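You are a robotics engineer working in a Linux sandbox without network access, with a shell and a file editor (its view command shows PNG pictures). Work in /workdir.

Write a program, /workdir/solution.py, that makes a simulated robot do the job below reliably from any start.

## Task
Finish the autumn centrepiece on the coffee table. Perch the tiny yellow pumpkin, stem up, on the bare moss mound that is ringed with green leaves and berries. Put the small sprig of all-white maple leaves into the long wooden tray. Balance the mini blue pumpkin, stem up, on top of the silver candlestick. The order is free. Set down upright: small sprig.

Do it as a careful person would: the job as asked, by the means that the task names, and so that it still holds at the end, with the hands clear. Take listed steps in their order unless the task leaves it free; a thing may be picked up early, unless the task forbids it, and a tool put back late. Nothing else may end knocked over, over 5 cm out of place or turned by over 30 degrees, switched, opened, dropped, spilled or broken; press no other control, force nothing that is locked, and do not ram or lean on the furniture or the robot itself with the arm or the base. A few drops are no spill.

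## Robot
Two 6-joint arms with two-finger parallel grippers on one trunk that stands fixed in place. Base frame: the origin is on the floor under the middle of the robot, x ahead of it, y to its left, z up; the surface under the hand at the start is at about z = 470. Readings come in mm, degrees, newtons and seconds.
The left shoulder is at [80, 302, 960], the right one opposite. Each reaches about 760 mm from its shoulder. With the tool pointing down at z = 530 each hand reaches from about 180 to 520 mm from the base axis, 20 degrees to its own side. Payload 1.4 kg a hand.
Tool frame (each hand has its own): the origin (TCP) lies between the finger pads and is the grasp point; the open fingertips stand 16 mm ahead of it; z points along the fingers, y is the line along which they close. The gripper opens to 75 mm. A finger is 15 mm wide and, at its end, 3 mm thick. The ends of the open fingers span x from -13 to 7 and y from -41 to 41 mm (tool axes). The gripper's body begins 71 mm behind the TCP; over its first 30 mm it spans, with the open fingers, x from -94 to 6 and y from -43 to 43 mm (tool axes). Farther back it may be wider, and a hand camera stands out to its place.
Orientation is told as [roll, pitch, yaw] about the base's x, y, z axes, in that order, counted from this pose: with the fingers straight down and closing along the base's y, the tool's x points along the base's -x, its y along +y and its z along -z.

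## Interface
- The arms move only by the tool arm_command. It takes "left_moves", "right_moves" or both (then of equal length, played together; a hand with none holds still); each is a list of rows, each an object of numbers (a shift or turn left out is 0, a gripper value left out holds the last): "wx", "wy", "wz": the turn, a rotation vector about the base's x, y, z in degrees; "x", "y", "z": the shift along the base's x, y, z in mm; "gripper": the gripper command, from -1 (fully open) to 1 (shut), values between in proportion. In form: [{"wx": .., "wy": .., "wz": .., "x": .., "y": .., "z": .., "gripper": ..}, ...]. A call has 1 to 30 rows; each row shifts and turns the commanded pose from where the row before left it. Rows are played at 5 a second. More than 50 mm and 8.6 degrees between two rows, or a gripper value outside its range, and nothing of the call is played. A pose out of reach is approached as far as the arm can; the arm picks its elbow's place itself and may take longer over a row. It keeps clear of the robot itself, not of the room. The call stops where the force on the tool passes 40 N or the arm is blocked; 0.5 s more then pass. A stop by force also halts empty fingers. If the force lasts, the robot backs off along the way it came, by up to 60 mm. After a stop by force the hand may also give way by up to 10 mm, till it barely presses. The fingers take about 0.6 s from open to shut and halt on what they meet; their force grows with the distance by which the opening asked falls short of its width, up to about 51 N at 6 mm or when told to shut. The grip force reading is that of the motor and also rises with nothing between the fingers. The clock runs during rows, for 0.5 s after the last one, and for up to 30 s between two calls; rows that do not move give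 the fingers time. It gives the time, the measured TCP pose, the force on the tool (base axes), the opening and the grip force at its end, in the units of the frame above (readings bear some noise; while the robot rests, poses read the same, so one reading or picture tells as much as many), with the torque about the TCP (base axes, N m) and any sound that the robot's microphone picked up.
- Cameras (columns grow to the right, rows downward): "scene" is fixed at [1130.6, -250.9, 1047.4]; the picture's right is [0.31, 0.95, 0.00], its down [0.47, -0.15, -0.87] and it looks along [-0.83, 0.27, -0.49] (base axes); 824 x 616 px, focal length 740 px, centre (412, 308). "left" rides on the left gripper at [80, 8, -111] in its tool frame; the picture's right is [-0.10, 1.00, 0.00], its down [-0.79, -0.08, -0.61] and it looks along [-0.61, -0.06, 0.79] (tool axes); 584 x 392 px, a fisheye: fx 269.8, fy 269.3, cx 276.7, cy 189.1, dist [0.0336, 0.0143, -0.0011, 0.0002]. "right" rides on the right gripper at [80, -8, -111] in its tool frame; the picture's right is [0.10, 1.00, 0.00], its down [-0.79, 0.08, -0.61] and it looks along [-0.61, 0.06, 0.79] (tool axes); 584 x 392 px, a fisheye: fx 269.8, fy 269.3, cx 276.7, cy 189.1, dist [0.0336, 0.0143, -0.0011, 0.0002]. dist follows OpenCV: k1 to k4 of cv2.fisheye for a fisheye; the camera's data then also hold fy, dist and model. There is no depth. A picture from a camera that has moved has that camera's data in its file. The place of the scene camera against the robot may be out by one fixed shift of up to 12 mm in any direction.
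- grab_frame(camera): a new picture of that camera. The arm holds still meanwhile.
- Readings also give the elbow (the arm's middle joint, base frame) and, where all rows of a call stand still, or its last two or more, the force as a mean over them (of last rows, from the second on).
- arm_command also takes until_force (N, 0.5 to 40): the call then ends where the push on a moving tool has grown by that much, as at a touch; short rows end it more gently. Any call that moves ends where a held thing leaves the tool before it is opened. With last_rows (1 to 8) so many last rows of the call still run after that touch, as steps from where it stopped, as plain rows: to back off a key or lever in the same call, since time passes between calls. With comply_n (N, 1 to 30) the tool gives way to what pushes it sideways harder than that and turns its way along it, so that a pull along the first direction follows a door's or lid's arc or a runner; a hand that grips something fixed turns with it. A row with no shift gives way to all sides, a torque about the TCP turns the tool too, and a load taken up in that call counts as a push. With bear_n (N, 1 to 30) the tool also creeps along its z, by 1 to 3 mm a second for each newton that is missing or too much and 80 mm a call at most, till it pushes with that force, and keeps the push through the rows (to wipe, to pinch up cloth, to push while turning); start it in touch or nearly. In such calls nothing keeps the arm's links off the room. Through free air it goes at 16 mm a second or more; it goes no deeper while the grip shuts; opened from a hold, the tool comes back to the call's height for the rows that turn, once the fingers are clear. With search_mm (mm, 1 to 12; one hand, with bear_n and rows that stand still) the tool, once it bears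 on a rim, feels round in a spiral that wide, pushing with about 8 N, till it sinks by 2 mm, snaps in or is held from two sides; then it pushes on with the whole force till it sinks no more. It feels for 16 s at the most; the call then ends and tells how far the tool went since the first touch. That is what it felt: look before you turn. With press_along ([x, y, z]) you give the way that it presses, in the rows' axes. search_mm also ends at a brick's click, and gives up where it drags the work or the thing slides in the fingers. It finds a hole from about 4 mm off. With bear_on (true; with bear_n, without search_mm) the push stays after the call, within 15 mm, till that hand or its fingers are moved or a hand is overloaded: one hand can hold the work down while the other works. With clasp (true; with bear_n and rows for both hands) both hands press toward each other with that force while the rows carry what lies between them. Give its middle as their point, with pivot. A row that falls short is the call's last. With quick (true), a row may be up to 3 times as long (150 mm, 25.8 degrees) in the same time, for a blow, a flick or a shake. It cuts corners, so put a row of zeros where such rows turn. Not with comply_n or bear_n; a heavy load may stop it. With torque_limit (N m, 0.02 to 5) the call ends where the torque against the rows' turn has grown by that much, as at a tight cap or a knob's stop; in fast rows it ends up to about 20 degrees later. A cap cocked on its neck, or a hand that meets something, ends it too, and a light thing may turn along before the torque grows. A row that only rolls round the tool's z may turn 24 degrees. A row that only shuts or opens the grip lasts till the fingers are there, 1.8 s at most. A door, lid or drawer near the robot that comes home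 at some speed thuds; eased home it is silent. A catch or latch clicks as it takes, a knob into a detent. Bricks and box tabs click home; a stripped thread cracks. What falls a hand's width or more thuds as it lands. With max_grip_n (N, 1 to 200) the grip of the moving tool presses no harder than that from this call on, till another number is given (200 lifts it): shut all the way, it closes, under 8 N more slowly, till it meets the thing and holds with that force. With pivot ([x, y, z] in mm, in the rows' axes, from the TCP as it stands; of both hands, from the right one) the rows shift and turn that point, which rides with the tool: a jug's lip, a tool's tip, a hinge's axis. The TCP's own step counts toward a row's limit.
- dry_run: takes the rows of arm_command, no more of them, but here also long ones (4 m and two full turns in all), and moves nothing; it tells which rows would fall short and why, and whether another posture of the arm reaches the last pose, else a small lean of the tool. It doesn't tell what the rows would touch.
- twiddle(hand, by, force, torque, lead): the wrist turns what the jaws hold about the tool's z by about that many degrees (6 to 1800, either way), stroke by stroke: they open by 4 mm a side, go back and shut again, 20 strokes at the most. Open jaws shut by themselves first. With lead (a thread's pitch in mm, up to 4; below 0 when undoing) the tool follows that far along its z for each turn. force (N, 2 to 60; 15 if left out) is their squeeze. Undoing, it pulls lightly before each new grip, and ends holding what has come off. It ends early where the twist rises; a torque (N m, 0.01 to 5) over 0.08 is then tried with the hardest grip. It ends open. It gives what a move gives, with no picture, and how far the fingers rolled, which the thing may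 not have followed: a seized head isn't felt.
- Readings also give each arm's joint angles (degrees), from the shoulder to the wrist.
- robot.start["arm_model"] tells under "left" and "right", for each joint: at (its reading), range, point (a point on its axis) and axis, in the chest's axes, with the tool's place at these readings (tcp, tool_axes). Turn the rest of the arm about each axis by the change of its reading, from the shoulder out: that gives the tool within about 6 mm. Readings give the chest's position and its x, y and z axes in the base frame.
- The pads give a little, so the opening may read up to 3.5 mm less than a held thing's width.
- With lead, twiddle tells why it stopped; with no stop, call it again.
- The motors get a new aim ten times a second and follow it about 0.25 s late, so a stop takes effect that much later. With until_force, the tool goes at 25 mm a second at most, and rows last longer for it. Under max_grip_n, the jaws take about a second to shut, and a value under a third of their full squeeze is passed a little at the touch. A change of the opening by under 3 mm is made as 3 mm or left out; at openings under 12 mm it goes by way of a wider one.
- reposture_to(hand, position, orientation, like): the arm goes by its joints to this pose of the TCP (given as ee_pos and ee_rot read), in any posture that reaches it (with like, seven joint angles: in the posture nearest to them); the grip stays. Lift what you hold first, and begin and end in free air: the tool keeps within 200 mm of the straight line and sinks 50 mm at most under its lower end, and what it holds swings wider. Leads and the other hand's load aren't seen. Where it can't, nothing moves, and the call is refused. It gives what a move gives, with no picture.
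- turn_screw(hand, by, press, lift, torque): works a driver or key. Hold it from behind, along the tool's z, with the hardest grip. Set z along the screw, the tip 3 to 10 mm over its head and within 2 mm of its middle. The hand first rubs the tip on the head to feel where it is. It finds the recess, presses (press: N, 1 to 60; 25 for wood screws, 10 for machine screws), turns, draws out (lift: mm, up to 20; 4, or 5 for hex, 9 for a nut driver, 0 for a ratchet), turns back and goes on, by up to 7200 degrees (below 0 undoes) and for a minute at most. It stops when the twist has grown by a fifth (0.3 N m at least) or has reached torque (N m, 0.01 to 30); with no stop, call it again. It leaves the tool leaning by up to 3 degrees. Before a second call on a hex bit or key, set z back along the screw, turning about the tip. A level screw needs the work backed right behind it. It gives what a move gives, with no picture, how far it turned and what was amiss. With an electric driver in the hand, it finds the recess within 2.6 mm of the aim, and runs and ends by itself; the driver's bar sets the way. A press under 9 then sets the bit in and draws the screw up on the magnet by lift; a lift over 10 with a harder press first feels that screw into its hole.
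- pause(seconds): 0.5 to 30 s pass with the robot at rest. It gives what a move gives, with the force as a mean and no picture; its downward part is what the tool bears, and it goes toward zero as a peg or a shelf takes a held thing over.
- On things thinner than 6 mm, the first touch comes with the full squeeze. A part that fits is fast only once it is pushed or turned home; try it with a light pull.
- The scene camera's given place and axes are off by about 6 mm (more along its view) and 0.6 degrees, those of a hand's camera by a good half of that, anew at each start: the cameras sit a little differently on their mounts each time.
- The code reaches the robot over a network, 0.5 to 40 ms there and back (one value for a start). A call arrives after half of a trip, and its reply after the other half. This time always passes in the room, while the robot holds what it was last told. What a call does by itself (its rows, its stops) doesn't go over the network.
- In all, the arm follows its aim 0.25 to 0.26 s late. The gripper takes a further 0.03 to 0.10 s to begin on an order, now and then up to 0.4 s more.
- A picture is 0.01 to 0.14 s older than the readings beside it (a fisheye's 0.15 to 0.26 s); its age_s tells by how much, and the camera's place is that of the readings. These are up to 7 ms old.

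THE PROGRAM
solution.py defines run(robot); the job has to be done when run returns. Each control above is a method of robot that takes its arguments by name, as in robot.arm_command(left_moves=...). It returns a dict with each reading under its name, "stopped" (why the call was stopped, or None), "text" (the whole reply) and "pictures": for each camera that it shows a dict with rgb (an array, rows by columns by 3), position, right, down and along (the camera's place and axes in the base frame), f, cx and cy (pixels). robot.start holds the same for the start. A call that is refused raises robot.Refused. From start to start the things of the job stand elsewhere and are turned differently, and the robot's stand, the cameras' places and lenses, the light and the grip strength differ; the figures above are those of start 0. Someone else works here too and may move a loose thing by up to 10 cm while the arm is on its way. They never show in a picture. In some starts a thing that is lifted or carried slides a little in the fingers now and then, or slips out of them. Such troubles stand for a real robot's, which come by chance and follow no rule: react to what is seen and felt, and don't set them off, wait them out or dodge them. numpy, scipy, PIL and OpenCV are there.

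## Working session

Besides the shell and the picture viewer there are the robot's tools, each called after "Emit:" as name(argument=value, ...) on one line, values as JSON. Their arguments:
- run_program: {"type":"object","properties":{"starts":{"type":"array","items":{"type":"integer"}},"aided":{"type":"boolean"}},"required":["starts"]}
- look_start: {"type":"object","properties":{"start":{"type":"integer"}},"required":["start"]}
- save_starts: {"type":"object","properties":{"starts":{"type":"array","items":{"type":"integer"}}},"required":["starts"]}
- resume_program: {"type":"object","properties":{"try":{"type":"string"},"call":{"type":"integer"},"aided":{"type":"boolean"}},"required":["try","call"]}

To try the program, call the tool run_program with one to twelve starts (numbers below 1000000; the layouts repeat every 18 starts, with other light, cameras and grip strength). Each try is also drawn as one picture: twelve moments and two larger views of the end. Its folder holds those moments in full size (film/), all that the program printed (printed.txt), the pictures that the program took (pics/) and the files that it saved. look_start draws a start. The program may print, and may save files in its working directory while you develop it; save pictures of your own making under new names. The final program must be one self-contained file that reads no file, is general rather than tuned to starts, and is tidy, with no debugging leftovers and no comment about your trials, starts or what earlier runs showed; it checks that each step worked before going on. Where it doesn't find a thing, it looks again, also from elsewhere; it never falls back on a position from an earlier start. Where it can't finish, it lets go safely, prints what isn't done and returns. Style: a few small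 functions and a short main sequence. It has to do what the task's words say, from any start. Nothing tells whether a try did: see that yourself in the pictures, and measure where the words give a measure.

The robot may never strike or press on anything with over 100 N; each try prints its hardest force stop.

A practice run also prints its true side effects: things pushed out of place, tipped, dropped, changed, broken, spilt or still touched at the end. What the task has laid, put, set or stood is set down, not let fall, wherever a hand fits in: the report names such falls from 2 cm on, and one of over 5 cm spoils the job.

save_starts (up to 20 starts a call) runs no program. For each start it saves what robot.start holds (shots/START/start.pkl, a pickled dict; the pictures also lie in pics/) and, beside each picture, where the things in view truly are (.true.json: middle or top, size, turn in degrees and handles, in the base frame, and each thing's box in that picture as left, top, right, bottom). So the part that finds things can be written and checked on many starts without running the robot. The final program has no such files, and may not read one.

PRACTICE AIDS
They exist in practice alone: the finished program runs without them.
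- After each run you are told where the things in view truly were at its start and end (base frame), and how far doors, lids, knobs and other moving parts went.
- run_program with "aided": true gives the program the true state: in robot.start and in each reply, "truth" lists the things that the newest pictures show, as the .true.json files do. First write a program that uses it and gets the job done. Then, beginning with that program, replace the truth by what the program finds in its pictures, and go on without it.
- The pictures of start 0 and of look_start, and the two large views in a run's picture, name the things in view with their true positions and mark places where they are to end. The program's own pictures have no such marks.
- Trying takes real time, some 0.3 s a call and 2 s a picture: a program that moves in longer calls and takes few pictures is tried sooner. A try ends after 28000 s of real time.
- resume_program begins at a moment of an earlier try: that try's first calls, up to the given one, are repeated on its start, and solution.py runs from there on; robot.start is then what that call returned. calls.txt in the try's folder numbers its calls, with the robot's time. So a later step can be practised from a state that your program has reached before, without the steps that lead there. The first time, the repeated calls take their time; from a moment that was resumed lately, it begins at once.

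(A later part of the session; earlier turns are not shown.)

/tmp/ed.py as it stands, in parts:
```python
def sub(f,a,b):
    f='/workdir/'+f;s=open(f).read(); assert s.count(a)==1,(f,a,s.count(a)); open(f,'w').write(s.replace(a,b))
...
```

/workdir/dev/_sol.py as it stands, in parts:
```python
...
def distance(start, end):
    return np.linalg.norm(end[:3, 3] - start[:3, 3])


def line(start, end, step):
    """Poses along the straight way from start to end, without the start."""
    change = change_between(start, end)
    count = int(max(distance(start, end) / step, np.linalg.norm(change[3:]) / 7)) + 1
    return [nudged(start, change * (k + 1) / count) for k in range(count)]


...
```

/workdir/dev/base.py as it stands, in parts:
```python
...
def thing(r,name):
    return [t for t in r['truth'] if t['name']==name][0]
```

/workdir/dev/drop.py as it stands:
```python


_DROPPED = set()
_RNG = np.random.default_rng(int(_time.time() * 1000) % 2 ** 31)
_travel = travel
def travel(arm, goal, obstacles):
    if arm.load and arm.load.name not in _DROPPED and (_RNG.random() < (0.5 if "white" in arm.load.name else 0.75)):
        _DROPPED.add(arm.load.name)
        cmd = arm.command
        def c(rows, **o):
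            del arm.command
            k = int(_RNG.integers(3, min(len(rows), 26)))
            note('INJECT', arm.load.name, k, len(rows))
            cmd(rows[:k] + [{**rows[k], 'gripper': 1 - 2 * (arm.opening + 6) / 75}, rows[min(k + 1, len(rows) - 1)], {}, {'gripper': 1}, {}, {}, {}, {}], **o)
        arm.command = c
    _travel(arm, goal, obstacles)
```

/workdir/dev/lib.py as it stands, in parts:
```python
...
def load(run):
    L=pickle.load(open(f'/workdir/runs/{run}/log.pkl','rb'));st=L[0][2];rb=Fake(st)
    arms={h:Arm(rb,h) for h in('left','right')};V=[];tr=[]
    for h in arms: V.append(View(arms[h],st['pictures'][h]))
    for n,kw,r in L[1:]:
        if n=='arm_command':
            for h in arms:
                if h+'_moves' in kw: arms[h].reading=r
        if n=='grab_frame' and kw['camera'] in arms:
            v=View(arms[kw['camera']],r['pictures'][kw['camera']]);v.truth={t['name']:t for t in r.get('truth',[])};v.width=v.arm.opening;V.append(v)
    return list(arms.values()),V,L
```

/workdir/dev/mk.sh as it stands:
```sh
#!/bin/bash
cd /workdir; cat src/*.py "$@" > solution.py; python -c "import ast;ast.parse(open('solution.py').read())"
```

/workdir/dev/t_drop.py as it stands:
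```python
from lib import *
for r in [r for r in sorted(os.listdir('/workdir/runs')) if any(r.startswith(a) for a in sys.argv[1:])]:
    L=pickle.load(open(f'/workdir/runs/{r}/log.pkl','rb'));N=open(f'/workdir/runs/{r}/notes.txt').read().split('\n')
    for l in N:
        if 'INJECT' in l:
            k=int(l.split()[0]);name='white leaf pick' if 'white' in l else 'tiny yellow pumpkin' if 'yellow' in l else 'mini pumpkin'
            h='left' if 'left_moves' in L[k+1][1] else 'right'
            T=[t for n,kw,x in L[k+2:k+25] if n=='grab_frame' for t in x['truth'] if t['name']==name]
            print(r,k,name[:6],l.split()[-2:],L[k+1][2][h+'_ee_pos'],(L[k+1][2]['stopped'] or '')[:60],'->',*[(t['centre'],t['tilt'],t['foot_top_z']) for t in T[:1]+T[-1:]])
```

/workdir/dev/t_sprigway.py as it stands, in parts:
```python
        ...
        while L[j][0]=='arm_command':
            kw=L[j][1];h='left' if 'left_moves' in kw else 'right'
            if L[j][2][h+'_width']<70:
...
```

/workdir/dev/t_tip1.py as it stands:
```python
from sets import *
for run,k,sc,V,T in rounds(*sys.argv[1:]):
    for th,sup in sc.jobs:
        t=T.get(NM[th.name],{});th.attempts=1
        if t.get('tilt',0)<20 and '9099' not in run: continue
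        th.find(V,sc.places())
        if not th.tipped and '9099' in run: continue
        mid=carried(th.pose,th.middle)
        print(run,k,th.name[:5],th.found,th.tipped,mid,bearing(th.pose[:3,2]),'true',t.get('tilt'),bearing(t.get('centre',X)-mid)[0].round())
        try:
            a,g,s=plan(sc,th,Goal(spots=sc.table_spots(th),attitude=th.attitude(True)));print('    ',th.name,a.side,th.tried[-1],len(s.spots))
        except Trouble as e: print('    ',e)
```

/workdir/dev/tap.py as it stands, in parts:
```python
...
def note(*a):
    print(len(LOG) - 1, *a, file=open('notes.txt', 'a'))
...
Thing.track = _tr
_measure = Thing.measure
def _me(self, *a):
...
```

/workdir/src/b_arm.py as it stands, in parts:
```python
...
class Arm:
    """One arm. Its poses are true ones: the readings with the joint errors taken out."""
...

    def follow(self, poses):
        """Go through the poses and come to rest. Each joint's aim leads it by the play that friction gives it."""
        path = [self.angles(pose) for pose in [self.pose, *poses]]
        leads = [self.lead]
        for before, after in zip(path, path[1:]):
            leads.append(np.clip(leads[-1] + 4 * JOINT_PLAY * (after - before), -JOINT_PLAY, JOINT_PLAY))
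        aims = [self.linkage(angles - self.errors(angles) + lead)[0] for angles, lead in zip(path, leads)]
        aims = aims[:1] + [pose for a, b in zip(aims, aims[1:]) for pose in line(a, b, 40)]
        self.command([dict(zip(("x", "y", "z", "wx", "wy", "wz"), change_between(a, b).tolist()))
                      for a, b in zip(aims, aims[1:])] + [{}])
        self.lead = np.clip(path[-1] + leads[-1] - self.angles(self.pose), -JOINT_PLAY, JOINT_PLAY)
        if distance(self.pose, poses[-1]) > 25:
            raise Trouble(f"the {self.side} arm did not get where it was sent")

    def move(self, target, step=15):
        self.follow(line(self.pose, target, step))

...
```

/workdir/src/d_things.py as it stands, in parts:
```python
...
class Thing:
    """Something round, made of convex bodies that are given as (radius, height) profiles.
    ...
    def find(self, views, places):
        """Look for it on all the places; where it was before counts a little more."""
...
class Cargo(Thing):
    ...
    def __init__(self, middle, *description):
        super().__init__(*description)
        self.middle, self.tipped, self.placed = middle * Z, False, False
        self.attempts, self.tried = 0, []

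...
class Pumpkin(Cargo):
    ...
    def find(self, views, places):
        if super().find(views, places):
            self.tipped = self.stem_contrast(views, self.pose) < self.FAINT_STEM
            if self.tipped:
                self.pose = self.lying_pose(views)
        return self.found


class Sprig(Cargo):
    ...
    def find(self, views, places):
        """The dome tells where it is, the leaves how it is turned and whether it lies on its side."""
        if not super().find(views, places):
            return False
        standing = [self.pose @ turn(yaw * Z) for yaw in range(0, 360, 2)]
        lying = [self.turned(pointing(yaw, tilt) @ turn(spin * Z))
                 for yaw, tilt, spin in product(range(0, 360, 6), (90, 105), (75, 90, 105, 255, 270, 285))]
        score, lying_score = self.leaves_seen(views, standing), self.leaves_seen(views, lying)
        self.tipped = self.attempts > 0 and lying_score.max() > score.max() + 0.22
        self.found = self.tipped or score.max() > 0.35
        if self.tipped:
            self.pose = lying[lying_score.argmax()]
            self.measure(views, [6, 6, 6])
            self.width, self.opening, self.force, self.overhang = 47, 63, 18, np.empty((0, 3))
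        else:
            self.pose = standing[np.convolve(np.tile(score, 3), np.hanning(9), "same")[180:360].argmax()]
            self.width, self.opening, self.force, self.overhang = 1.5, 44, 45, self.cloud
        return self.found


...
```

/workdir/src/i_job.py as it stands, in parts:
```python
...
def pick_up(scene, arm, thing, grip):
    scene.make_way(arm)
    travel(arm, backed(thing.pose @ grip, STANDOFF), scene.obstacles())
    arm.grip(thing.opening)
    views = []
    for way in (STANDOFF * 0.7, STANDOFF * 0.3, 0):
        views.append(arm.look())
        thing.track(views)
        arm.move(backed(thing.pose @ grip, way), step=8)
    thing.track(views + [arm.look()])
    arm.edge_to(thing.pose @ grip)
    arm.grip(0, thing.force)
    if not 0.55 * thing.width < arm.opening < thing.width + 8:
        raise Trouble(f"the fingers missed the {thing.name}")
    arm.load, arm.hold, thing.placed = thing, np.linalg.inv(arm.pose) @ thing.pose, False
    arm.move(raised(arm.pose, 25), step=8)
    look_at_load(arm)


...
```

View /workdir/pics/m.png

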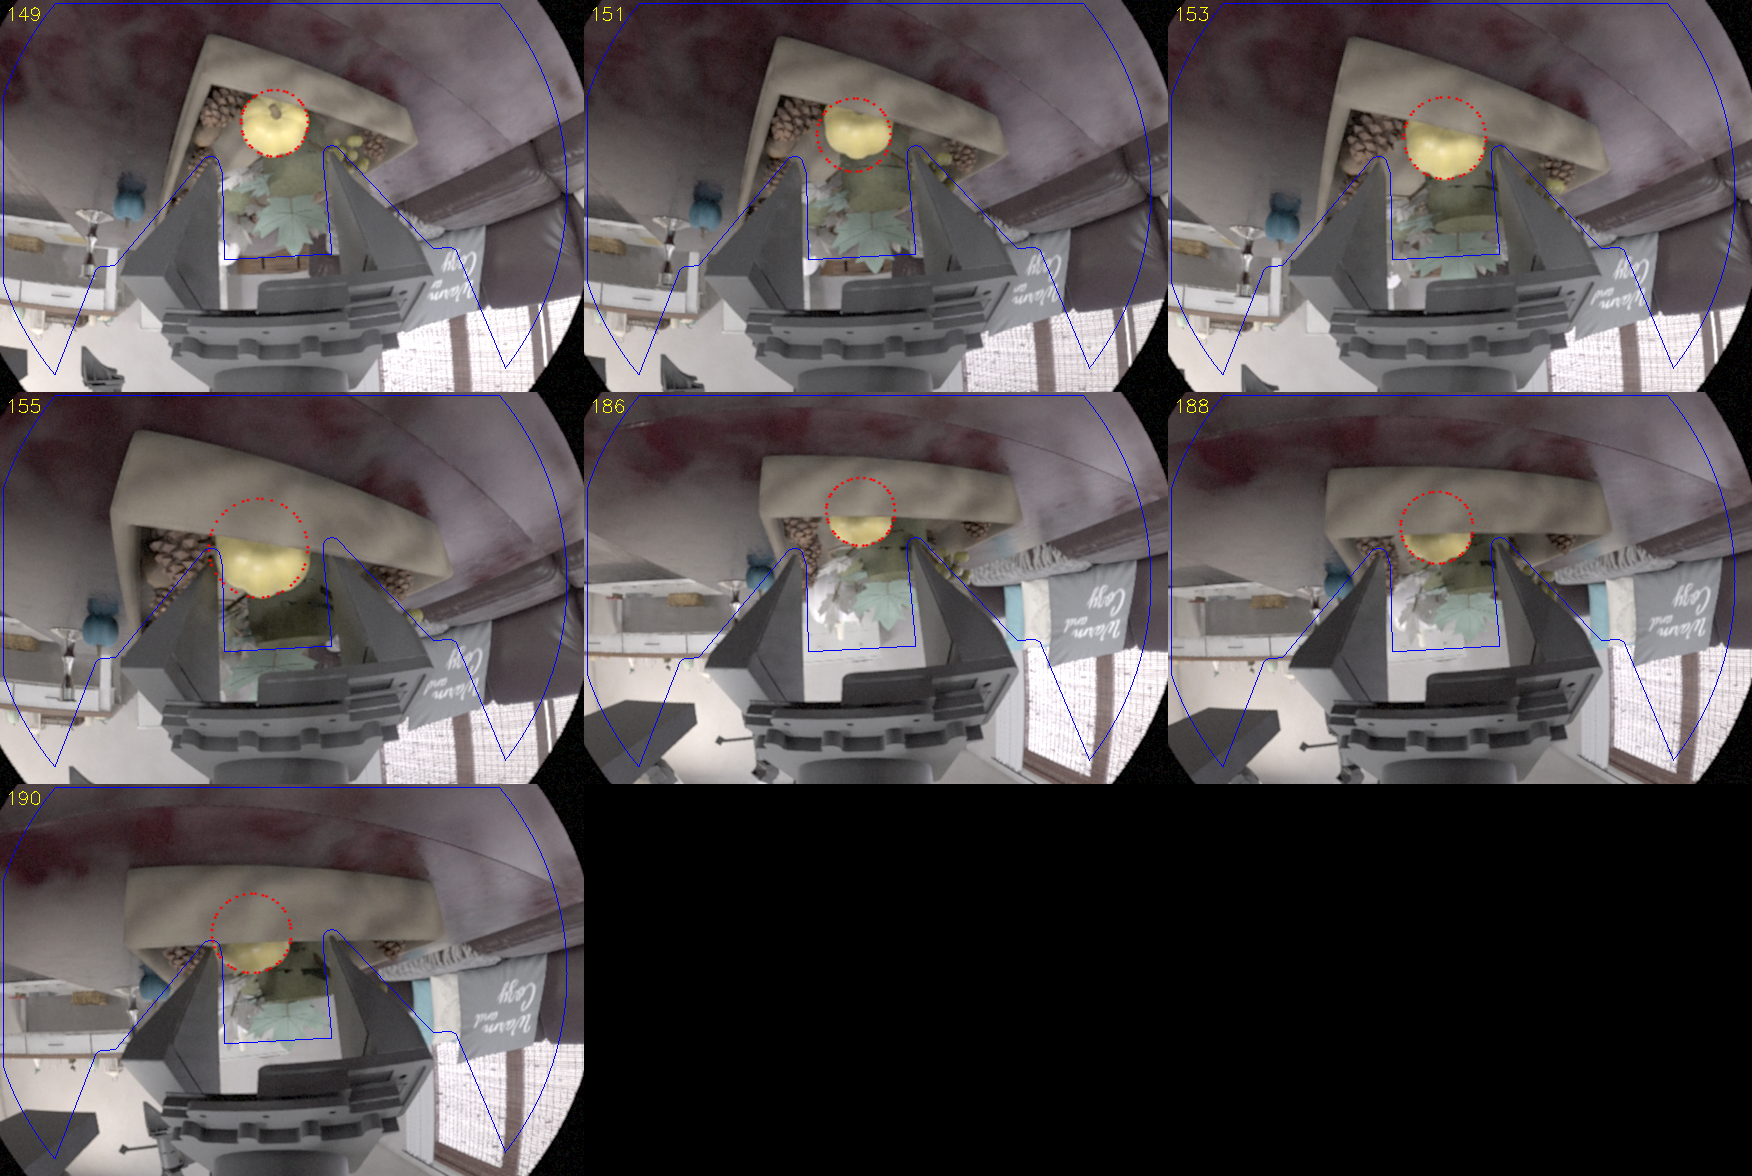

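```bash
cd /workdir/dev; python - <<'E'
from lib import *
D=[]
for run in sorted(os.listdir('/workdir/runs')):
    if run[:3] not in('015','017','019') or '110' in run[-3:]: continue
    L=pickle.load(open(f'/workdir/runs/{run}/log.pkl','rb'));prev={h:L[0][2][h+'_ee_pos'] for h in('left','right')}
    for k,(n,kw,r) in enumerate(L):
        if n!='arm_command':continue
        h='left' if 'left_moves' in kw else 'right';rows=kw[h+'_moves']
        d=np.sum([[x.get(c,0) for c in 'xyz'] for x in rows],0);got=np.subtract(r[h+'_ee_pos'],prev[h]);prev[h]=r[h+'_ee_pos']
        if 8<np.linalg.norm(d)<80 and len(rows)<14 and not r['stopped']: D.append((round(np.linalg.norm(d-got),1),run,k,len(rows),round(np.linalg.norm(d))))
D.sort(reverse=True);print(len(D),np.percentile([d[0] for d in D],[50,90,99]));print(D[:14])
E
```

```text
726 [ 2.4 10.1 17. ]
[(np.float64(22.3), '015_start63', 56, 11, 78), (np.float64(21.7), '015_start69', 55, 11, 79), (np.float64(19.1), '017_start3093', 87, 11, 77), (np.float64(18.6), '015_start69', 89, 12, 78), (np.float64(18.2), '017_start4094', 88, 12, 78), (np.float64(18.1), '015_start64', 94, 12, 79), (np.float64(17.8), '019_start114', 228, 5, 36), (np.float64(17.0), '015_start63', 88, 12, 72), (np.float64(16.9), '017_start2092', 52, 12, 80), (np.float64(16.8), '017_start4094', 53, 12, 78), (np.float64(16.6), '019_start114', 213, 12, 74), (np.float64(16.3), '017_start5095', 86, 12, 80), (np.float64(15.9), '015_start68', 91, 12, 78), (np.float64(15.8), '017_start12102', 58, 12, 79)]
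```

```bash
cd /workdir/dev; python - <<'E'
from lib import *
D=[];E=[]
for run in sorted(os.listdir('/workdir/runs')):
    if run[:3] not in('015','017','019') or '110' in run[-3:]: continue
    L=pickle.load(open(f'/workdir/runs/{run}/log.pkl','rb'));prev={h:L[0][2][h+'_ee_pos'] for h in('left','right')}
    for k,(n,kw,r) in enumerate(L):
        if n!='arm_command':continue
        h='left' if 'left_moves' in kw else 'right';rows=kw[h+'_moves']
        d=np.sum([[x.get(c,0) for c in 'xyz'] for x in rows],0);got=np.subtract(r[h+'_ee_pos'],prev[h]);prev[h]=r[h+'_ee_pos']
        if 8<np.linalg.norm(d)<50 and len(rows)<9 and not r['stopped']:
            (D if L[k-1][0]=='grab_frame' and d[2]<0 else E).append((float(round(np.linalg.norm(d-got),1)),run,k,len(rows),d.round().tolist(),got.round().tolist()))
for D in (D,E): D.sort(reverse=True);print(len(D),np.percentile([d[0] for d in D],[50,90,99]));print(*D[:5],sep='\n')
E
```

```text
487 [1.8 4.  8.7]
(10.5, '015_start67', 110, 4, [-8.0, -1.0, -21.0], [-2.0, -0.0, -12.0])
(10.1, '017_start11101', 112, 4, [-9.0, 3.0, -22.0], [-4.0, 2.0, -13.0])
(9.7, '015_start70', 141, 5, [3.0, 5.0, -22.0], [2.0, 1.0, -13.0])
(9.5, '017_start1091', 111, 5, [2.0, 4.0, -24.0], [2.0, -0.0, -16.0])
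(9.0, '015_start71', 103, 4, [-2.0, 3.0, -22.0], [-0.0, -1.0, -14.0])
147 [ 6.5 13.4 15.6]
(17.8, '019_start114', 228, 5, [8.0, 5.0, 35.0], [-2.0, -3.0, 23.0])
(15.6, '017_start4094', 37, 5, [4.0, -4.0, 35.0], [-3.0, 2.0, 22.0])
(15.5, '017_start7097', 105, 5, [5.0, -6.0, 35.0], [-2.0, 2.0, 24.0])
(15.5, '017_start5095', 101, 5, [6.0, 5.0, 35.0], [-2.0, -2.0, 24.0])
(14.9, '019_start114', 193, 5, [12.0, -3.0, 35.0], [1.0, -1.0, 25.0])
```

```bash
cd /workdir; PYTHONPATH=/tmp python - <<'E'
from ed import *
f='src/d_things.py'
sub(f,'''        self.middle, self.tipped, self.placed = middle * Z, False, False
        self.attempts, self.tried = 0, []''','''        self.middle, self.attempts, self.tried = middle * Z, 0, []
        self.lifted = self.placed = self.tipped = False''')
sub(f,'''        """The dome tells where it is, the leaves how it is turned and whether it lies on its side."""
        if not super().find(views, places):
            return False
''','''        """The dome tells where it is. Unless it was set down just there, the leaves tell how it stands or lies."""
        before = self.pose
        if not super().find(views, places) or (self.placed and not self.tipped and distance(before, self.pose) < 18):
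            return self.found
''')
sub(f,'self.tipped = self.attempts > 0 and','self.tipped = self.lifted and')
sub('src/i_job.py','''    arm.load, arm.hold, thing.placed = thing, np.linalg.inv(arm.pose) @ thing.pose, False
''','''    arm.load, arm.hold = thing, np.linalg.inv(arm.pose) @ thing.pose
    thing.lifted, thing.placed = True, False
''')
f='src/b_arm.py'
sub(f,'def follow(self, poses):','def follow(self, poses, tolerance=25):')
sub(f,'poses[-1]) > 25:','poses[-1]) > tolerance:')
sub(f,'''    def move(self, target, step=15):
        self.follow(line(self.pose, target, step))''','''    def move(self, target, step):
        self.follow(line(self.pose, target, step), tolerance=12)''')
sub('dev/tap.py','_measure = Thing.measure','''_follow = Arm.follow
def _fo(self, poses, **k):
    try: _follow(self, poses, **k)
    finally:
        if distance(self.pose, poses[-1]) > 5: note('   off by', round(distance(self.pose, poses[-1]), 1), k, len(poses))
Arm.follow = _fo
_measure = Thing.measure''')
sub('dev/t_tip1.py','th.attempts=1','th.lifted=True')
E
dev/mk.sh dev/tap.py dev/drop.py; sed -n '/INJECT yellow/,$p' runs/019_start109/notes.txt | grep -v "tray\|candle\|sprig\|blue\|back_off\|mound" | head -30 | cut -c1-150
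```

```text
70 INJECT yellow pumpkin 12 31
71 SOUND ['heard: thud']
71 TROUBLE set_down the yellow pumpkin slipped out of the fingers
100 > understand
100    yellow pumpkin True [374.4 326.1 496.1] 0.71 TIPPED [132.9  88.6]
100    planned yellow pumpkin left [np.int64(9)] direct TIPPED
100 > pick_up yellow pumpkin left
103   track yellow pumpkin [376.  327.2 495.8] moved [ 1.6  1.2 -0.3] m 1.00 err [ 17.  -22.8  38.8] tilt 85 w 64.8
105   track yellow pumpkin [376.3 326.8 495.8] moved [ 0.3 -0.5  0. ] m 1.00 err [ 17.3 -23.2  38.8] tilt 85 w 64.8
107   track yellow pumpkin [376.9 326.5 495.4] moved [ 0.6 -0.2 -0.4] m 0.88 err [ 17.9 -23.5  38.4] tilt 85 w 64.8
109   track yellow pumpkin [377.6 326.3 495.2] moved [ 0.6 -0.3 -0.3] m 0.78 err [ 18.6 -23.7  38.2] tilt 85 w 64.8
112   track yellow pumpkin [379.9 329.2 522.6] moved [0.6 1.3 0. ] m 0.62 err [ 17.9 -21.8  39.6] tilt 85 w 48.3
112 > set_down left
114   track yellow pumpkin [296.3 202.4 531.4] moved [-0.   0.5  0.8] m 0.75 err [ 9.3 -9.6 16.4] tilt 26 w 48.3
116   track yellow pumpkin [296.5 201.  515.5] moved [ 0.  -0.2 -0.3] m 0.71 err [  9.5 -11.   15.5] tilt 25 w 48.3
118   track yellow pumpkin [295.3 200.3 502.1] moved [-0.1 -0.1  0. ] m 0.75 err [  9.3 -10.7  16.1] tilt 25 w 48.3
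120   track yellow pumpkin [295.7 198.3 486.6] moved [-0.2 -0.2 -0.1] m 0.88 err [  9.7 -11.7  15.6] tilt 25 w 48.3
120 > touch_down left
127   sank [-4.1  4.  -9.   0.3  0.8 -0. ] foot [290.9 202.4 477. ] [1.5, -1.6, -3.0] [-31.   99.8  51.7  44.3   8.9  14.1]
158 > understand
158    yellow pumpkin True [290.1 205.  470.2] 0.91
158    planned yellow pumpkin left [np.int64(4)] direct 
158 > pick_up yellow pumpkin left
161   track yellow pumpkin [285.9 204.9 475.6] moved [-4.2 -0.1  5.4] m 0.97 err [-6.1 -2.1  5.6] tilt 0 w 64.3
163   track yellow pumpkin [285.7 205.5 476.2] moved [-0.2  0.6  0.6] m 1.00 err [-6.3 -1.5  6.2] tilt 0 w 64.3
165   track yellow pumpkin [286.  206.2 476.6] moved [0.3 0.7 0.3] m 0.85 err [-6.  -0.8  6.6] tilt 0 w 64.3
167   track yellow pumpkin [286.1 206.3 476.5] moved [ 0.1  0.1 -0. ] m 0.70 err [-5.9 -0.7  6.5] tilt 0 w 64.3
170   track yellow pumpkin [284.3 206.8 502.9] moved [-1.  -0.4  0. ] m 0.92 err [-5.7  0.8  6.9] tilt 0 w 49.4
170 > set_down left
172   track yellow pumpkin [579.4 262.8 594.2] moved [-0.  -0.1  0. ] m 1.00 err [ 0.4 -2.2  1.2] tilt 2 w 49.4
```

```bash
cd /workdir; sed -i 's/_RNG.random() < (0.5 if "white" in arm.load.name else 0.75)/True/; s/k = int(_RNG.integers(3, min(len(rows), 26)))/k = int(len(rows) * (_RNG.uniform(0.25, 0.5) if "blue" not in arm.load.name else _RNG.uniform(0.4, 0.8)))/' dev/drop.py; dev/mk.sh dev/tap.py dev/drop.py
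```

```text
(no output)
```

Emit:
run_program(starts=[113,117,118,121,123,125], aided=true)

```text
start 113: the program ran to its end; ended at 1001 s after 507 calls; force stops 0; side effects: white leaf pick tipped; white leaf pick is still touched; picture: runs/020_start113/film.png
truly, at the start (base frame, mm): tiny yellow pumpkin middle [356.0, -103.0, 494.0], turned 88.0 degrees; moss mound with leaves and berries middle [529.0, 32.0, 538.0], turned -90.0 degrees; white leaf pick middle [252.0, -124.0, 530.0], turned 0.0 degrees; centre tray top [531.0, -252.0, 478.0], turned -90.0 degrees; mini pumpkin middle [294.0, -264.0, 500.0], turned -86.0 degrees; candlestick middle [302.0, -459.0, 540.0], turned -40.0 degrees; small mint pumpkin middle [529.0, -385.0, 567.0], turned -90.0 degrees; pine cone middle [465.0, -437.0, 502.0], turned 60.0 degrees; large acorn middle [454.0, -499.0, 491.0], turned 127.0 degrees; pine cone middle [462.0, -337.0, 502.0], turned 10.0 degrees; pine cone middle [451.0, -296.0, 497.0], turned -40.0 degrees; pine cone middle [470.0, -557.0, 502.0], turned 110.0 degrees; low moss mound with white leaves middle [539.0, -383.0, 541.0], turned -90.0 degrees; pearl pumpkin middle [519.0, -262.0, 548.0], turned -90.0 degrees; pine cone middle [452.0, -223.0, 499.0], turned -90.0 degrees; pine cone middle [605.0, -442.0, 502.0], turned -100.0 degrees
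truly, at the end (base frame, mm): tiny yellow pumpkin middle [538.0, 24.0, 568.0], turned 128.0 degrees; moss mound with leaves and berries middle [530.0, 31.0, 538.0], turned -90.0 degrees; white leaf pick middle [263.0, -465.0, 782.0], turned -114.0 degrees; centre tray top [531.0, -252.0, 478.0], turned -90.0 degrees; mini pumpkin middle [298.0, -461.0, 640.0], turned -145.0 degrees; candlestick middle [302.0, -459.0, 540.0], turned -40.0 degrees; large acorn middle [454.0, -499.0, 491.0], turned 127.0 degrees; pine cone middle [465.0, -437.0, 502.0], turned 60.0 degrees; small mint pumpkin middle [529.0, -385.0, 567.0], turned -90.0 degrees; pine cone middle [470.0, -557.0, 502.0], turned 110.0 degrees; pine cone middle [462.0, -337.0, 502.0], turned 10.0 degrees; pine cone middle [451.0, -296.0, 497.0], turned -40.0 degrees; low moss mound with white leaves middle [539.0, -383.0, 541.0], turned -90.0 degrees; pearl pumpkin middle [519.0, -262.0, 548.0], turned -90.0 degrees; pine cone middle [452.0, -223.0, 499.0], turned -90.0 degrees; pine cone middle [598.0, -561.0, 502.0], turned -50.0 degrees
Trouble: the white sprig slipped out of the fingers.
Trouble: the fingers missed the white sprig.
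Trouble: the white sprig is not where it should be.
Trouble: the yellow pumpkin slipped out of the fingers.
Trouble: the blue pumpkin slipped out of the fingers.
Trouble: the white sprig is not where it should be.
Trouble: the fingers missed the white sprig.
Trouble: the white sprig is not where it should be.
Trouble: the fingers missed the white sprig.
Trouble: the white sprig was not found.
Trouble: the white sprig was not found.
Trouble: the white sprig was not found.
Not done: the white sprig is not in the tray.

start 117: the program ran to its end; ended at 610 s after 314 calls; force stops 0; side effects: none; picture: runs/020_start117/film.png
truly, at the start (base frame, mm): tiny yellow pumpkin middle [383.0, 289.0, 494.0], turned 144.0 degrees; moss mound with leaves and berries middle [679.0, 218.0, 538.0], turned -90.0 degrees; white leaf pick middle [416.0, 172.0, 530.0], turned 92.0 degrees; centre tray top [681.0, -66.0, 478.0], turned -90.0 degrees; mini pumpkin middle [408.0, 32.0, 500.0], turned 140.0 degrees; candlestick middle [388.0, -247.0, 540.0], turned -126.0 degrees; pine cone middle [601.0, -110.0, 497.0], turned -40.0 degrees; pine cone middle [602.0, -37.0, 499.0], turned -90.0 degrees; pine cone middle [612.0, -151.0, 502.0], turned 10.0 degrees; pearl pumpkin middle [669.0, -76.0, 548.0], turned -90.0 degrees; small mint pumpkin middle [679.0, -199.0, 567.0], turned -90.0 degrees; pine cone middle [615.0, 4.0, 502.0], turned -40.0 degrees; pine cone middle [615.0, -251.0, 502.0], turned 60.0 degrees
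truly, at the end (base frame, mm): tiny yellow pumpkin middle [687.0, 210.0, 568.0], turned 64.0 degrees; moss mound with leaves and berries middle [681.0, 217.0, 538.0], turned -90.0 degrees; white leaf pick middle [673.0, -323.0, 538.0], turned 3.0 degrees; centre tray top [681.0, -66.0, 478.0], turned -90.0 degrees; mini pumpkin middle [393.0, -246.0, 640.0], turned 105.0 degrees; candlestick middle [388.0, -247.0, 540.0], turned -126.0 degrees
Trouble: the white sprig slipped out of the fingers.
Trouble: the yellow pumpkin slipped out of the fingers.
Trouble: the blue pumpkin is not where it should be.
Trouble: the blue pumpkin slipped out of the fingers.

start 118: the program ran to its end; ended at 943 s after 436 calls; force stops 0; side effects: none; picture: runs/020_start118/film.png
truly, at the start (base frame, mm): tiny yellow pumpkin middle [359.0, 284.0, 494.0], turned -87.0 degrees; moss mound with leaves and berries middle [612.0, 219.0, 538.0], turned -90.0 degrees; white leaf pick middle [335.0, 149.0, 530.0], turned 75.0 degrees; centre tray top [614.0, -65.0, 478.0], turned -90.0 degrees; mini pumpkin middle [345.0, -105.0, 500.0], turned 67.0 degrees; candlestick middle [351.0, -283.0, 540.0], turned 34.0 degrees; small mint pumpkin middle [612.0, -198.0, 567.0], turned -90.0 degrees; pine cone middle [544.0, 248.0, 502.0], turned 160.0 degrees; large acorn middle [533.0, 189.0, 491.0], turned 53.0 degrees; pine cone middle [545.0, 135.0, 502.0], turned -90.0 degrees; pine cone middle [545.0, -151.0, 502.0], turned 10.0 degrees; pine cone middle [534.0, -109.0, 497.0], turned -40.0 degrees; pine cone middle [548.0, -250.0, 502.0], turned 60.0 degrees; pearl pumpkin middle [602.0, -76.0, 548.0], turned -90.0 degrees; pine cone middle [535.0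, -36.0, 499.0], turned -90.0 degrees; large acorn middle [537.0, -312.0, 491.0], turned 127.0 degrees
truly, at the end (base frame, mm): tiny yellow pumpkin middle [619.0, 210.0, 568.0], turned -112.0 degrees; moss mound with leaves and berries middle [612.0, 219.0, 538.0], turned -90.0 degrees; white leaf pick middle [253.0, 171.0, 530.0], turned 78.0 degrees; centre tray top [614.0, -65.0, 478.0], turned -90.0 degrees; mini pumpkin middle [349.0, -283.0, 640.0], turned 34.0 degrees; candlestick middle [351.0, -283.0, 540.0], turned 34.0 degrees; pine cone middle [553.0, -370.0, 502.0], turned 110.0 degrees; large acorn middle [537.0, -312.0, 491.0], turned 127.0 degrees
Trouble: the white sprig is not where it should be.
Trouble: no arm can bring the white sprig to its place.
Trouble: no arm can bring the white sprig to its place.
Trouble: the yellow pumpkin slipped out of the fingers.
Trouble: the blue pumpkin slipped out of the fingers.
Trouble: no arm can bring the white sprig to its place.
Trouble: no arm can bring the white sprig to its place.
Trouble: no arm can bring the white sprig to its place.
Trouble: no arm can bring the white sprig to its place.
Trouble: no arm can bring the white sprig to its place.
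Trouble: no arm can bring the white sprig to its place.
Trouble: no arm can bring the white sprig to its place.
Not done: the white sprig is not in the tray.

start 121: the program ran to its end; ended at 1064 s after 529 calls; force stops 0; side effects: mini blue tipped; mini blue is still touched; yellow pumpkin was dropped, not set down; mini blue was dropped, not set down; white leaf pick was dropped, not set down; picture: runs/020_start121/film.png
truly, at the start (base frame, mm): tiny yellow pumpkin middle [383.0, 394.0, 494.0], turned 58.0 degrees; moss mound with leaves and berries middle [616.0, 269.0, 538.0], turned -90.0 degrees; white leaf pick middle [367.0, 41.0, 530.0], turned 53.0 degrees; mini pumpkin middle [333.0, -90.0, 500.0], turned 41.0 degrees; candlestick middle [410.0, -220.0, 540.0], turned 138.0 degrees; pine cone middle [549.0, 185.0, 502.0], turned -90.0 degrees; large acorn middle [537.0, 239.0, 491.0], turned 53.0 degrees; small mint pumpkin middle [616.0, -148.0, 567.0], turned -90.0 degrees; pine cone middle [548.0, 298.0, 502.0], turned 160.0 degrees; pine cone middle [552.0, 55.0, 502.0], turned -40.0 degrees; pine cone middle [549.0, -101.0, 502.0], turned 10.0 degrees; pine cone middle [539.0, 14.0, 499.0], turned -90.0 degrees; pine cone middle [538.0, -59.0, 497.0], turned -40.0 degrees; pine cone middle [552.0, -200.0, 502.0], turned 60.0 degrees; pearl pumpkin middle [606.0, -26.0, 548.0], turned -90.0 degrees; large acorn middle [541.0, -262.0, 491.0], turned 127.0 degrees
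truly, at the end (base frame, mm): tiny yellow pumpkin middle [623.0, 258.0, 568.0], turned 9.0 degrees; moss mound with leaves and berries middle [616.0, 268.0, 538.0], turned -90.0 degrees; white leaf pick middle [328.0, 188.0, 530.0], turned 36.0 degrees; centre tray top [618.0, -15.0, 478.0], turned -90.0 degrees; mini pumpkin middle [289.0, -473.0, 798.0], turned -22.0 degrees; candlestick middle [409.0, -217.0, 540.0], turned 132.0 degrees; pine cone middle [557.0, -320.0, 502.0], turned 110.0 degrees; pine cone middle [548.0, 298.0, 502.0], turned 160.0 degrees
Trouble: the white sprig slipped out of the fingers.
Trouble: the white sprig had fallen over and has to be looked at again.
Trouble: the white sprig had fallen over and has to be looked at again.
Trouble: the yellow pumpkin slipped out of the fingers.
Trouble: the blue pumpkin slipped out of the fingers.
Trouble: the blue pumpkin had fallen over and has to be looked at again.
Trouble: the right arm did not get where it was sent.
Trouble: the right arm did not get where it was sent.
Trouble: no arm can bring the blue pumpkin to its place.
Trouble: no arm can bring the blue pumpkin to its place.
Trouble: no arm can bring the blue pumpkin to its place.
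Trouble: no arm can bring the blue pumpkin to its place.
Trouble: no arm can bring the blue pumpkin to its place.
Trouble: there is no free way for the right arm.
Not done: the blue pumpkin is not on the candlestick.
Not done: the white sprig is not in the tray.

start 123: the program ran to its end; ended at 1161 s after 657 calls; force stops 0; side effects: mini blue was dropped, not set down; white leaf pick was dropped, not set down; yellow pumpkin was dropped, not set down; picture: runs/020_start123/film.png
truly, at the start (base frame, mm): tiny yellow pumpkin middle [333.0, 207.0, 494.0], turned -160.0 degrees; moss mound with leaves and berries middle [629.0, 295.0, 538.0], turned -90.0 degrees; white leaf pick middle [438.0, 255.0, 530.0], turned -80.0 degrees; centre tray top [631.0, 11.0, 478.0], turned -90.0 degrees; mini pumpkin middle [453.0, -110.0, 500.0], turned -169.0 degrees; candlestick middle [412.0, -214.0, 540.0], turned 94.0 degrees; small mint pumpkin middle [629.0, -122.0, 567.0], turned -90.0 degrees; pine cone middle [562.0, -75.0, 502.0], turned 10.0 degrees; pine cone middle [565.0, -174.0, 502.0], turned 60.0 degrees; pine cone middle [551.0, -33.0, 497.0], turned -40.0 degrees; large acorn middle [554.0, -236.0, 491.0], turned 127.0 degrees; pearl pumpkin middle [619.0, 0.0, 548.0], turned -90.0 degrees; low moss mound with white leaves middle [639.0, -120.0, 541.0], turned -90.0 degrees; pine cone middle [552.0, 40.0, 499.0], turned -90.0 degrees; pine cone middle [562.0, 211.0, 502.0], turned -90.0 degrees; large acorn middle [550.0, 265.0, 491.0], turned 53.0 degrees
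truly, at the end (base frame, mm): tiny yellow pumpkin middle [638.0, 286.0, 568.0], turned 22.0 degrees; moss mound with leaves and berries middle [629.0, 295.0, 538.0], turned -90.0 degrees; white leaf pick middle [579.0, 147.0, 538.0], turned 24.0 degrees; mini pumpkin middle [408.0, -217.0, 640.0], turned 168.0 degrees; candlestick middle [412.0, -214.0, 540.0], turned 94.0 degrees; pine cone middle [570.0, -294.0, 502.0], turned 110.0 degrees; pine cone middle [561.0, 324.0, 502.0], turned 160.0 degrees
Trouble: the white sprig slipped out of the fingers.
Trouble: the yellow pumpkin slipped out of the fingers.
Trouble: the yellow pumpkin had fallen over and has to be looked at again.
Trouble: the yellow pumpkin had fallen over and has to be looked at again.
Trouble: the blue pumpkin slipped out of the fingers.
Trouble: the yellow pumpkin had fallen over and has to be looked at again.
Trouble: the yellow pumpkin had fallen over and has to be looked at again.
Trouble: the yellow pumpkin had fallen over and has to be looked at again.
Trouble: the yellow pumpkin had fallen over and has to be looked at again.

start 125: the program ran to its end; ended at 882 s after 451 calls; force stops 0; side effects: yellow pumpkin on the floor; yellow pumpkin was dropped, not set down; picture: runs/020_start125/film.png
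truly, at the start (base frame, mm): tiny yellow pumpkin middle [296.0, 446.0, 494.0], turned 163.0 degrees; moss mound with leaves and berries middle [579.0, 396.0, 538.0], turned -90.0 degrees; white leaf pick middle [329.0, 314.0, 530.0], turned 7.0 degrees; mini pumpkin middle [277.0, 132.0, 500.0], turned 174.0 degrees; candlestick middle [297.0, 16.0, 540.0], turned 121.0 degrees; large acorn middle [500.0, 366.0, 491.0], turned 53.0 degrees; pine cone middle [512.0, 312.0, 502.0], turned -90.0 degrees; pine cone middle [511.0, 425.0, 502.0], turned 160.0 degrees; pine cone middle [501.0, 68.0, 497.0], turned -40.0 degrees; pine cone middle [512.0, 27.0, 502.0], turned 10.0 degrees; small mint pumpkin middle [579.0, -21.0, 567.0], turned -90.0 degrees; pine cone middle [515.0, -73.0, 502.0], turned 60.0 degrees; pine cone middle [502.0, 141.0, 499.0], turned -90.0 degrees; pearl pumpkin middle [569.0, 102.0, 548.0], turned -90.0 degrees; large acorn middle [504.0, -135.0, 491.0], turned 127.0 degrees; pine cone middle [515.0, 182.0, 502.0], turned -40.0 degrees
truly, at the end (base frame, mm): tiny yellow pumpkin middle [71.0, 579.0, 30.0], turned -56.0 degrees; moss mound with leaves and berries middle [579.0, 396.0, 538.0], turned -90.0 degrees; white leaf pick middle [569.0, 246.0, 538.0], turned 4.0 degrees; centre tray top [581.0, 112.0, 478.0], turned -90.0 degrees; mini pumpkin middle [292.0, 18.0, 640.0], turned 130.0 degrees; candlestick middle [297.0, 16.0, 540.0], turned 121.0 degrees; pine cone middle [511.0, 425.0, 502.0], turned 160.0 degrees; large acorn middle [500.0, 366.0, 491.0], turned 53.0 degrees; pine cone middle [512.0, 312.0, 502.0], turned -90.0 degrees
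Trouble: the white sprig slipped out of the fingers.
Trouble: the yellow pumpkin slipped out of the fingers.
Trouble: the yellow pumpkin was not found.
Trouble: the yellow pumpkin was not found.
Trouble: the blue pumpkin slipped out of the fingers.
Trouble: the yellow pumpkin was not found.
Trouble: the yellow pumpkin was not found.
Trouble: the yellow pumpkin is not where it should be.
Trouble: the yellow pumpkin was not found.
Trouble: the yellow pumpkin was not found.
Trouble: the yellow pumpkin is not where it should be.
Trouble: the yellow pumpkin was not found.
Not done: the yellow pumpkin is not on the moss mound.
```

```bash
cd /workdir/dev; python t_drop.py 020 | cut -c1-130; cat > t_log.sh <<'E'
#!/bin/bash
# t_log.sh RUN WORD : condensed log of one thing
grep -h "$2\|off by\|TROUBLE\|sank" ../runs/$1/notes.txt | grep -v "> pick_up" | awk '!/track/ {if(t)print t; t=""; print} /track/ {t=$0}' | sed 's/np.int64//; s/  */ /g; s/moved \[[^]]*\]//' | cut -c1-120
E
chmod +x t_log.sh; ./t_log.sh 020_start123 yellow | sed -n '/INJECT/,$p' | grep -v sank | head -60
```

```text
020_start113 43 white  ['10', '28'] [303.2, -124.7, 667.0]  -> ([258.0, -155.0, 519.0], 68, [428.0, 609.0]) ([258.0, -155.0, 519.0
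020_start113 157 tiny y ['11', '29'] [406.5, -82.5, 634.0]  -> ([389.0, -83.0, 494.0], 0, [470.0, 518.0]) ([389.0, -83.0, 494.0], 
020_start113 236 mini p ['13', '23'] [318.8, -377.3, 649.2]  -> ([321.0, -355.0, 500.0], 0, [470.0, 529.0]) ([321.0, -355.0, 500.0
020_start117 40 white  ['16', '37'] [550.4, -27.7, 767.9]  -> ([521.0, 48.0, 530.0], 0, [469.0, 592.0]) ([521.0, 48.0, 530.0], 0, 
020_start117 114 tiny y ['13', '31'] [501.7, 287.1, 576.5]  -> ([345.0, 371.0, 494.0], 0, [470.0, 518.0]) ([345.0, 371.0, 494.0], 
020_start117 221 mini p ['9', '24'] [461.9, -3.9, 578.9]  -> ([464.0, 38.0, 500.0], 0, [470.0, 529.0]) ([464.0, 38.0, 500.0], 0, [
020_start118 127 tiny y ['15', '32'] [472.4, 257.3, 594.4]  -> ([460.0, 261.0, 494.0], 0, [470.0, 518.0]) ([460.0, 261.0, 494.0], 
020_start118 201 mini p ['7', '19'] [354.9, -153.9, 623.8]  -> ([347.0, -121.0, 500.0], 0, [470.0, 529.0]) ([347.0, -121.0, 500.0]
020_start121 40 white  ['14', '34'] [452.3, -67.1, 747.1]  -> ([500.0, -28.0, 531.0], 61, [460.0, 603.0]) ([500.0, -28.0, 531.0], 
020_start121 203 tiny y ['10', '33'] [420.5, 383.3, 632.3]  -> ([411.0, 394.0, 494.0], 0, [470.0, 518.0]) ([411.0, 394.0, 494.0], 
020_start121 277 mini p ['13', '18'] [401.7, -206.6, 684.1]  -> ([436.0, 194.0, 492.0], 143, [451.0, 534.0]) ([436.0, 194.0, 492.0
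020_start123 38 white  ['14', '38'] [469.9, 256.6, 719.1]  -> ([468.0, 256.0, 530.0], 0, [469.0, 592.0]) ([468.0, 256.0, 530.0], 0
020_start123 117 tiny y ['9', '34'] [375.5, 217.1, 625.5]  -> ([355.0, 134.0, 490.0], 137, [454.0, 526.0]) ([355.0, 134.0, 490.0],
020_start123 286 mini p ['10', '18'] [436.0, -149.8, 671.3]  -> ([437.0, -123.0, 500.0], 0, [470.0, 529.0]) ([437.0, -123.0, 500.0
020_start125 38 white  ['9', '32'] [350.5, 309.9, 694.6]  -> ([351.0, 306.0, 530.0], 0, [469.0, 592.0]) ([351.0, 306.0, 530.0], 0,
020_start125 111 tiny y ['11', '28'] [397.6, 453.5, 577.7]  -> ([71.0, 579.0, 30.0], 0, [6.0, 54.0]) ([71.0, 579.0, 30.0], 0, [6.0
020_start125 212 mini p ['6', '17'] [263.6, 130.5, 647.4]  -> ([275.0, 133.0, 500.0], 0, [470.0, 529.0]) ([275.0, 133.0, 500.0], 0
117 INJECT yellow pumpkin 9 34
118 off by 269.8 {} 33
118 TROUBLE set_down the yellow pumpkin slipped out of the fingers
122 off by 5.9 {} 19
147 yellow pumpkin True [335.6 132.5 510.1] 0.84 TIPPED [ -4.4 148.8]
147 planned yellow pumpkin left [(4)] RELAY TIPPED
170 track yellow pumpkin [342.3 200. 524.8]  m 0.62 err [-17.7 2. 54.8] tilt 136 w 49.5
211 yellow pumpkin True [337.9 196.2 510.3] 0.80 TIPPED [ -5.7 149.4]
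211 planned yellow pumpkin left [(3)] RELAY TIPPED
233 track yellow pumpkin [342.6 199.7 525. ]  m 0.85 err [-16.4 0.7 53. ] tilt 134 w 49.5
272 yellow pumpkin True [339.2 180.7 505.5] 0.78 TIPPED [ 65.5 121.5]
287 off by 69.2 {} 17
287 TROUBLE set_down the blue pumpkin slipped out of the fingers
314 off by 5.2 {} 21
315 yellow pumpkin True [339.2 202.3 509.9] 0.78 TIPPED [-24.9 149.1]
350 planned yellow pumpkin left [(4)] RELAY TIPPED
371 track yellow pumpkin [341.8 200.1 525.4]  m 0.64 err [-16.2 4.1 52.4] tilt 134 w 49.1
383 off by 5.2 {'tolerance': 12} 10
385 off by 6.7 {} 9
411 off by 5.6 {} 21
412 yellow pumpkin True [338.7 196.5 509.9] 0.75 TIPPED [-17.9 150. ]
412 planned yellow pumpkin left [(5)] RELAY TIPPED
433 track yellow pumpkin [338.9 200.4 524.9]  m 0.68 err [-19.1 2.4 57.9] tilt 137 w 49.7
472 yellow pumpkin True [342.7 192.6 513.1] 0.83 TIPPED [ 20.3 161.3]
472 planned yellow pumpkin left [(2)] direct TIPPED
496 track yellow pumpkin [380.3 -31. 501.5]  m 0.84 err [-12.7 13. 34.5] tilt 71 w 48.4
506 off by 6.5 {'tolerance': 12} 11
508 off by 10.3 {} 11
535 yellow pumpkin True [385.2 -28.4 491.2] 0.87 TIPPED [-98.2 84.4]
535 planned yellow pumpkin right [(24)] direct TIPPED
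558 track yellow pumpkin [341.3 0.4 485.8]  m 0.73 err [-13.7 10.4 9.8] tilt 23 w 49.7
588 off by 5.3 {} 12
595 yellow pumpkin True [343.3 -3.5 470.2] 0.96
595 planned yellow pumpkin left [(6)] direct 
616 track yellow pumpkin [631.9 278.4 552.6]  m 0.92 err [-3.1 -8.6 -2.4] tilt 1 w 48.6
627 track yellow pumpkin [635.9 277.3 541.7]  m 0.97 err [-2.1 -8.7 -2.3] tilt 0 w 64.7
628 off by 8.6 {} 7
635 off by 5.4 {} 12
637 off by 5.3 {} 12
655 yellow pumpkin True [633.3 277.9 540.7] 0.73
```

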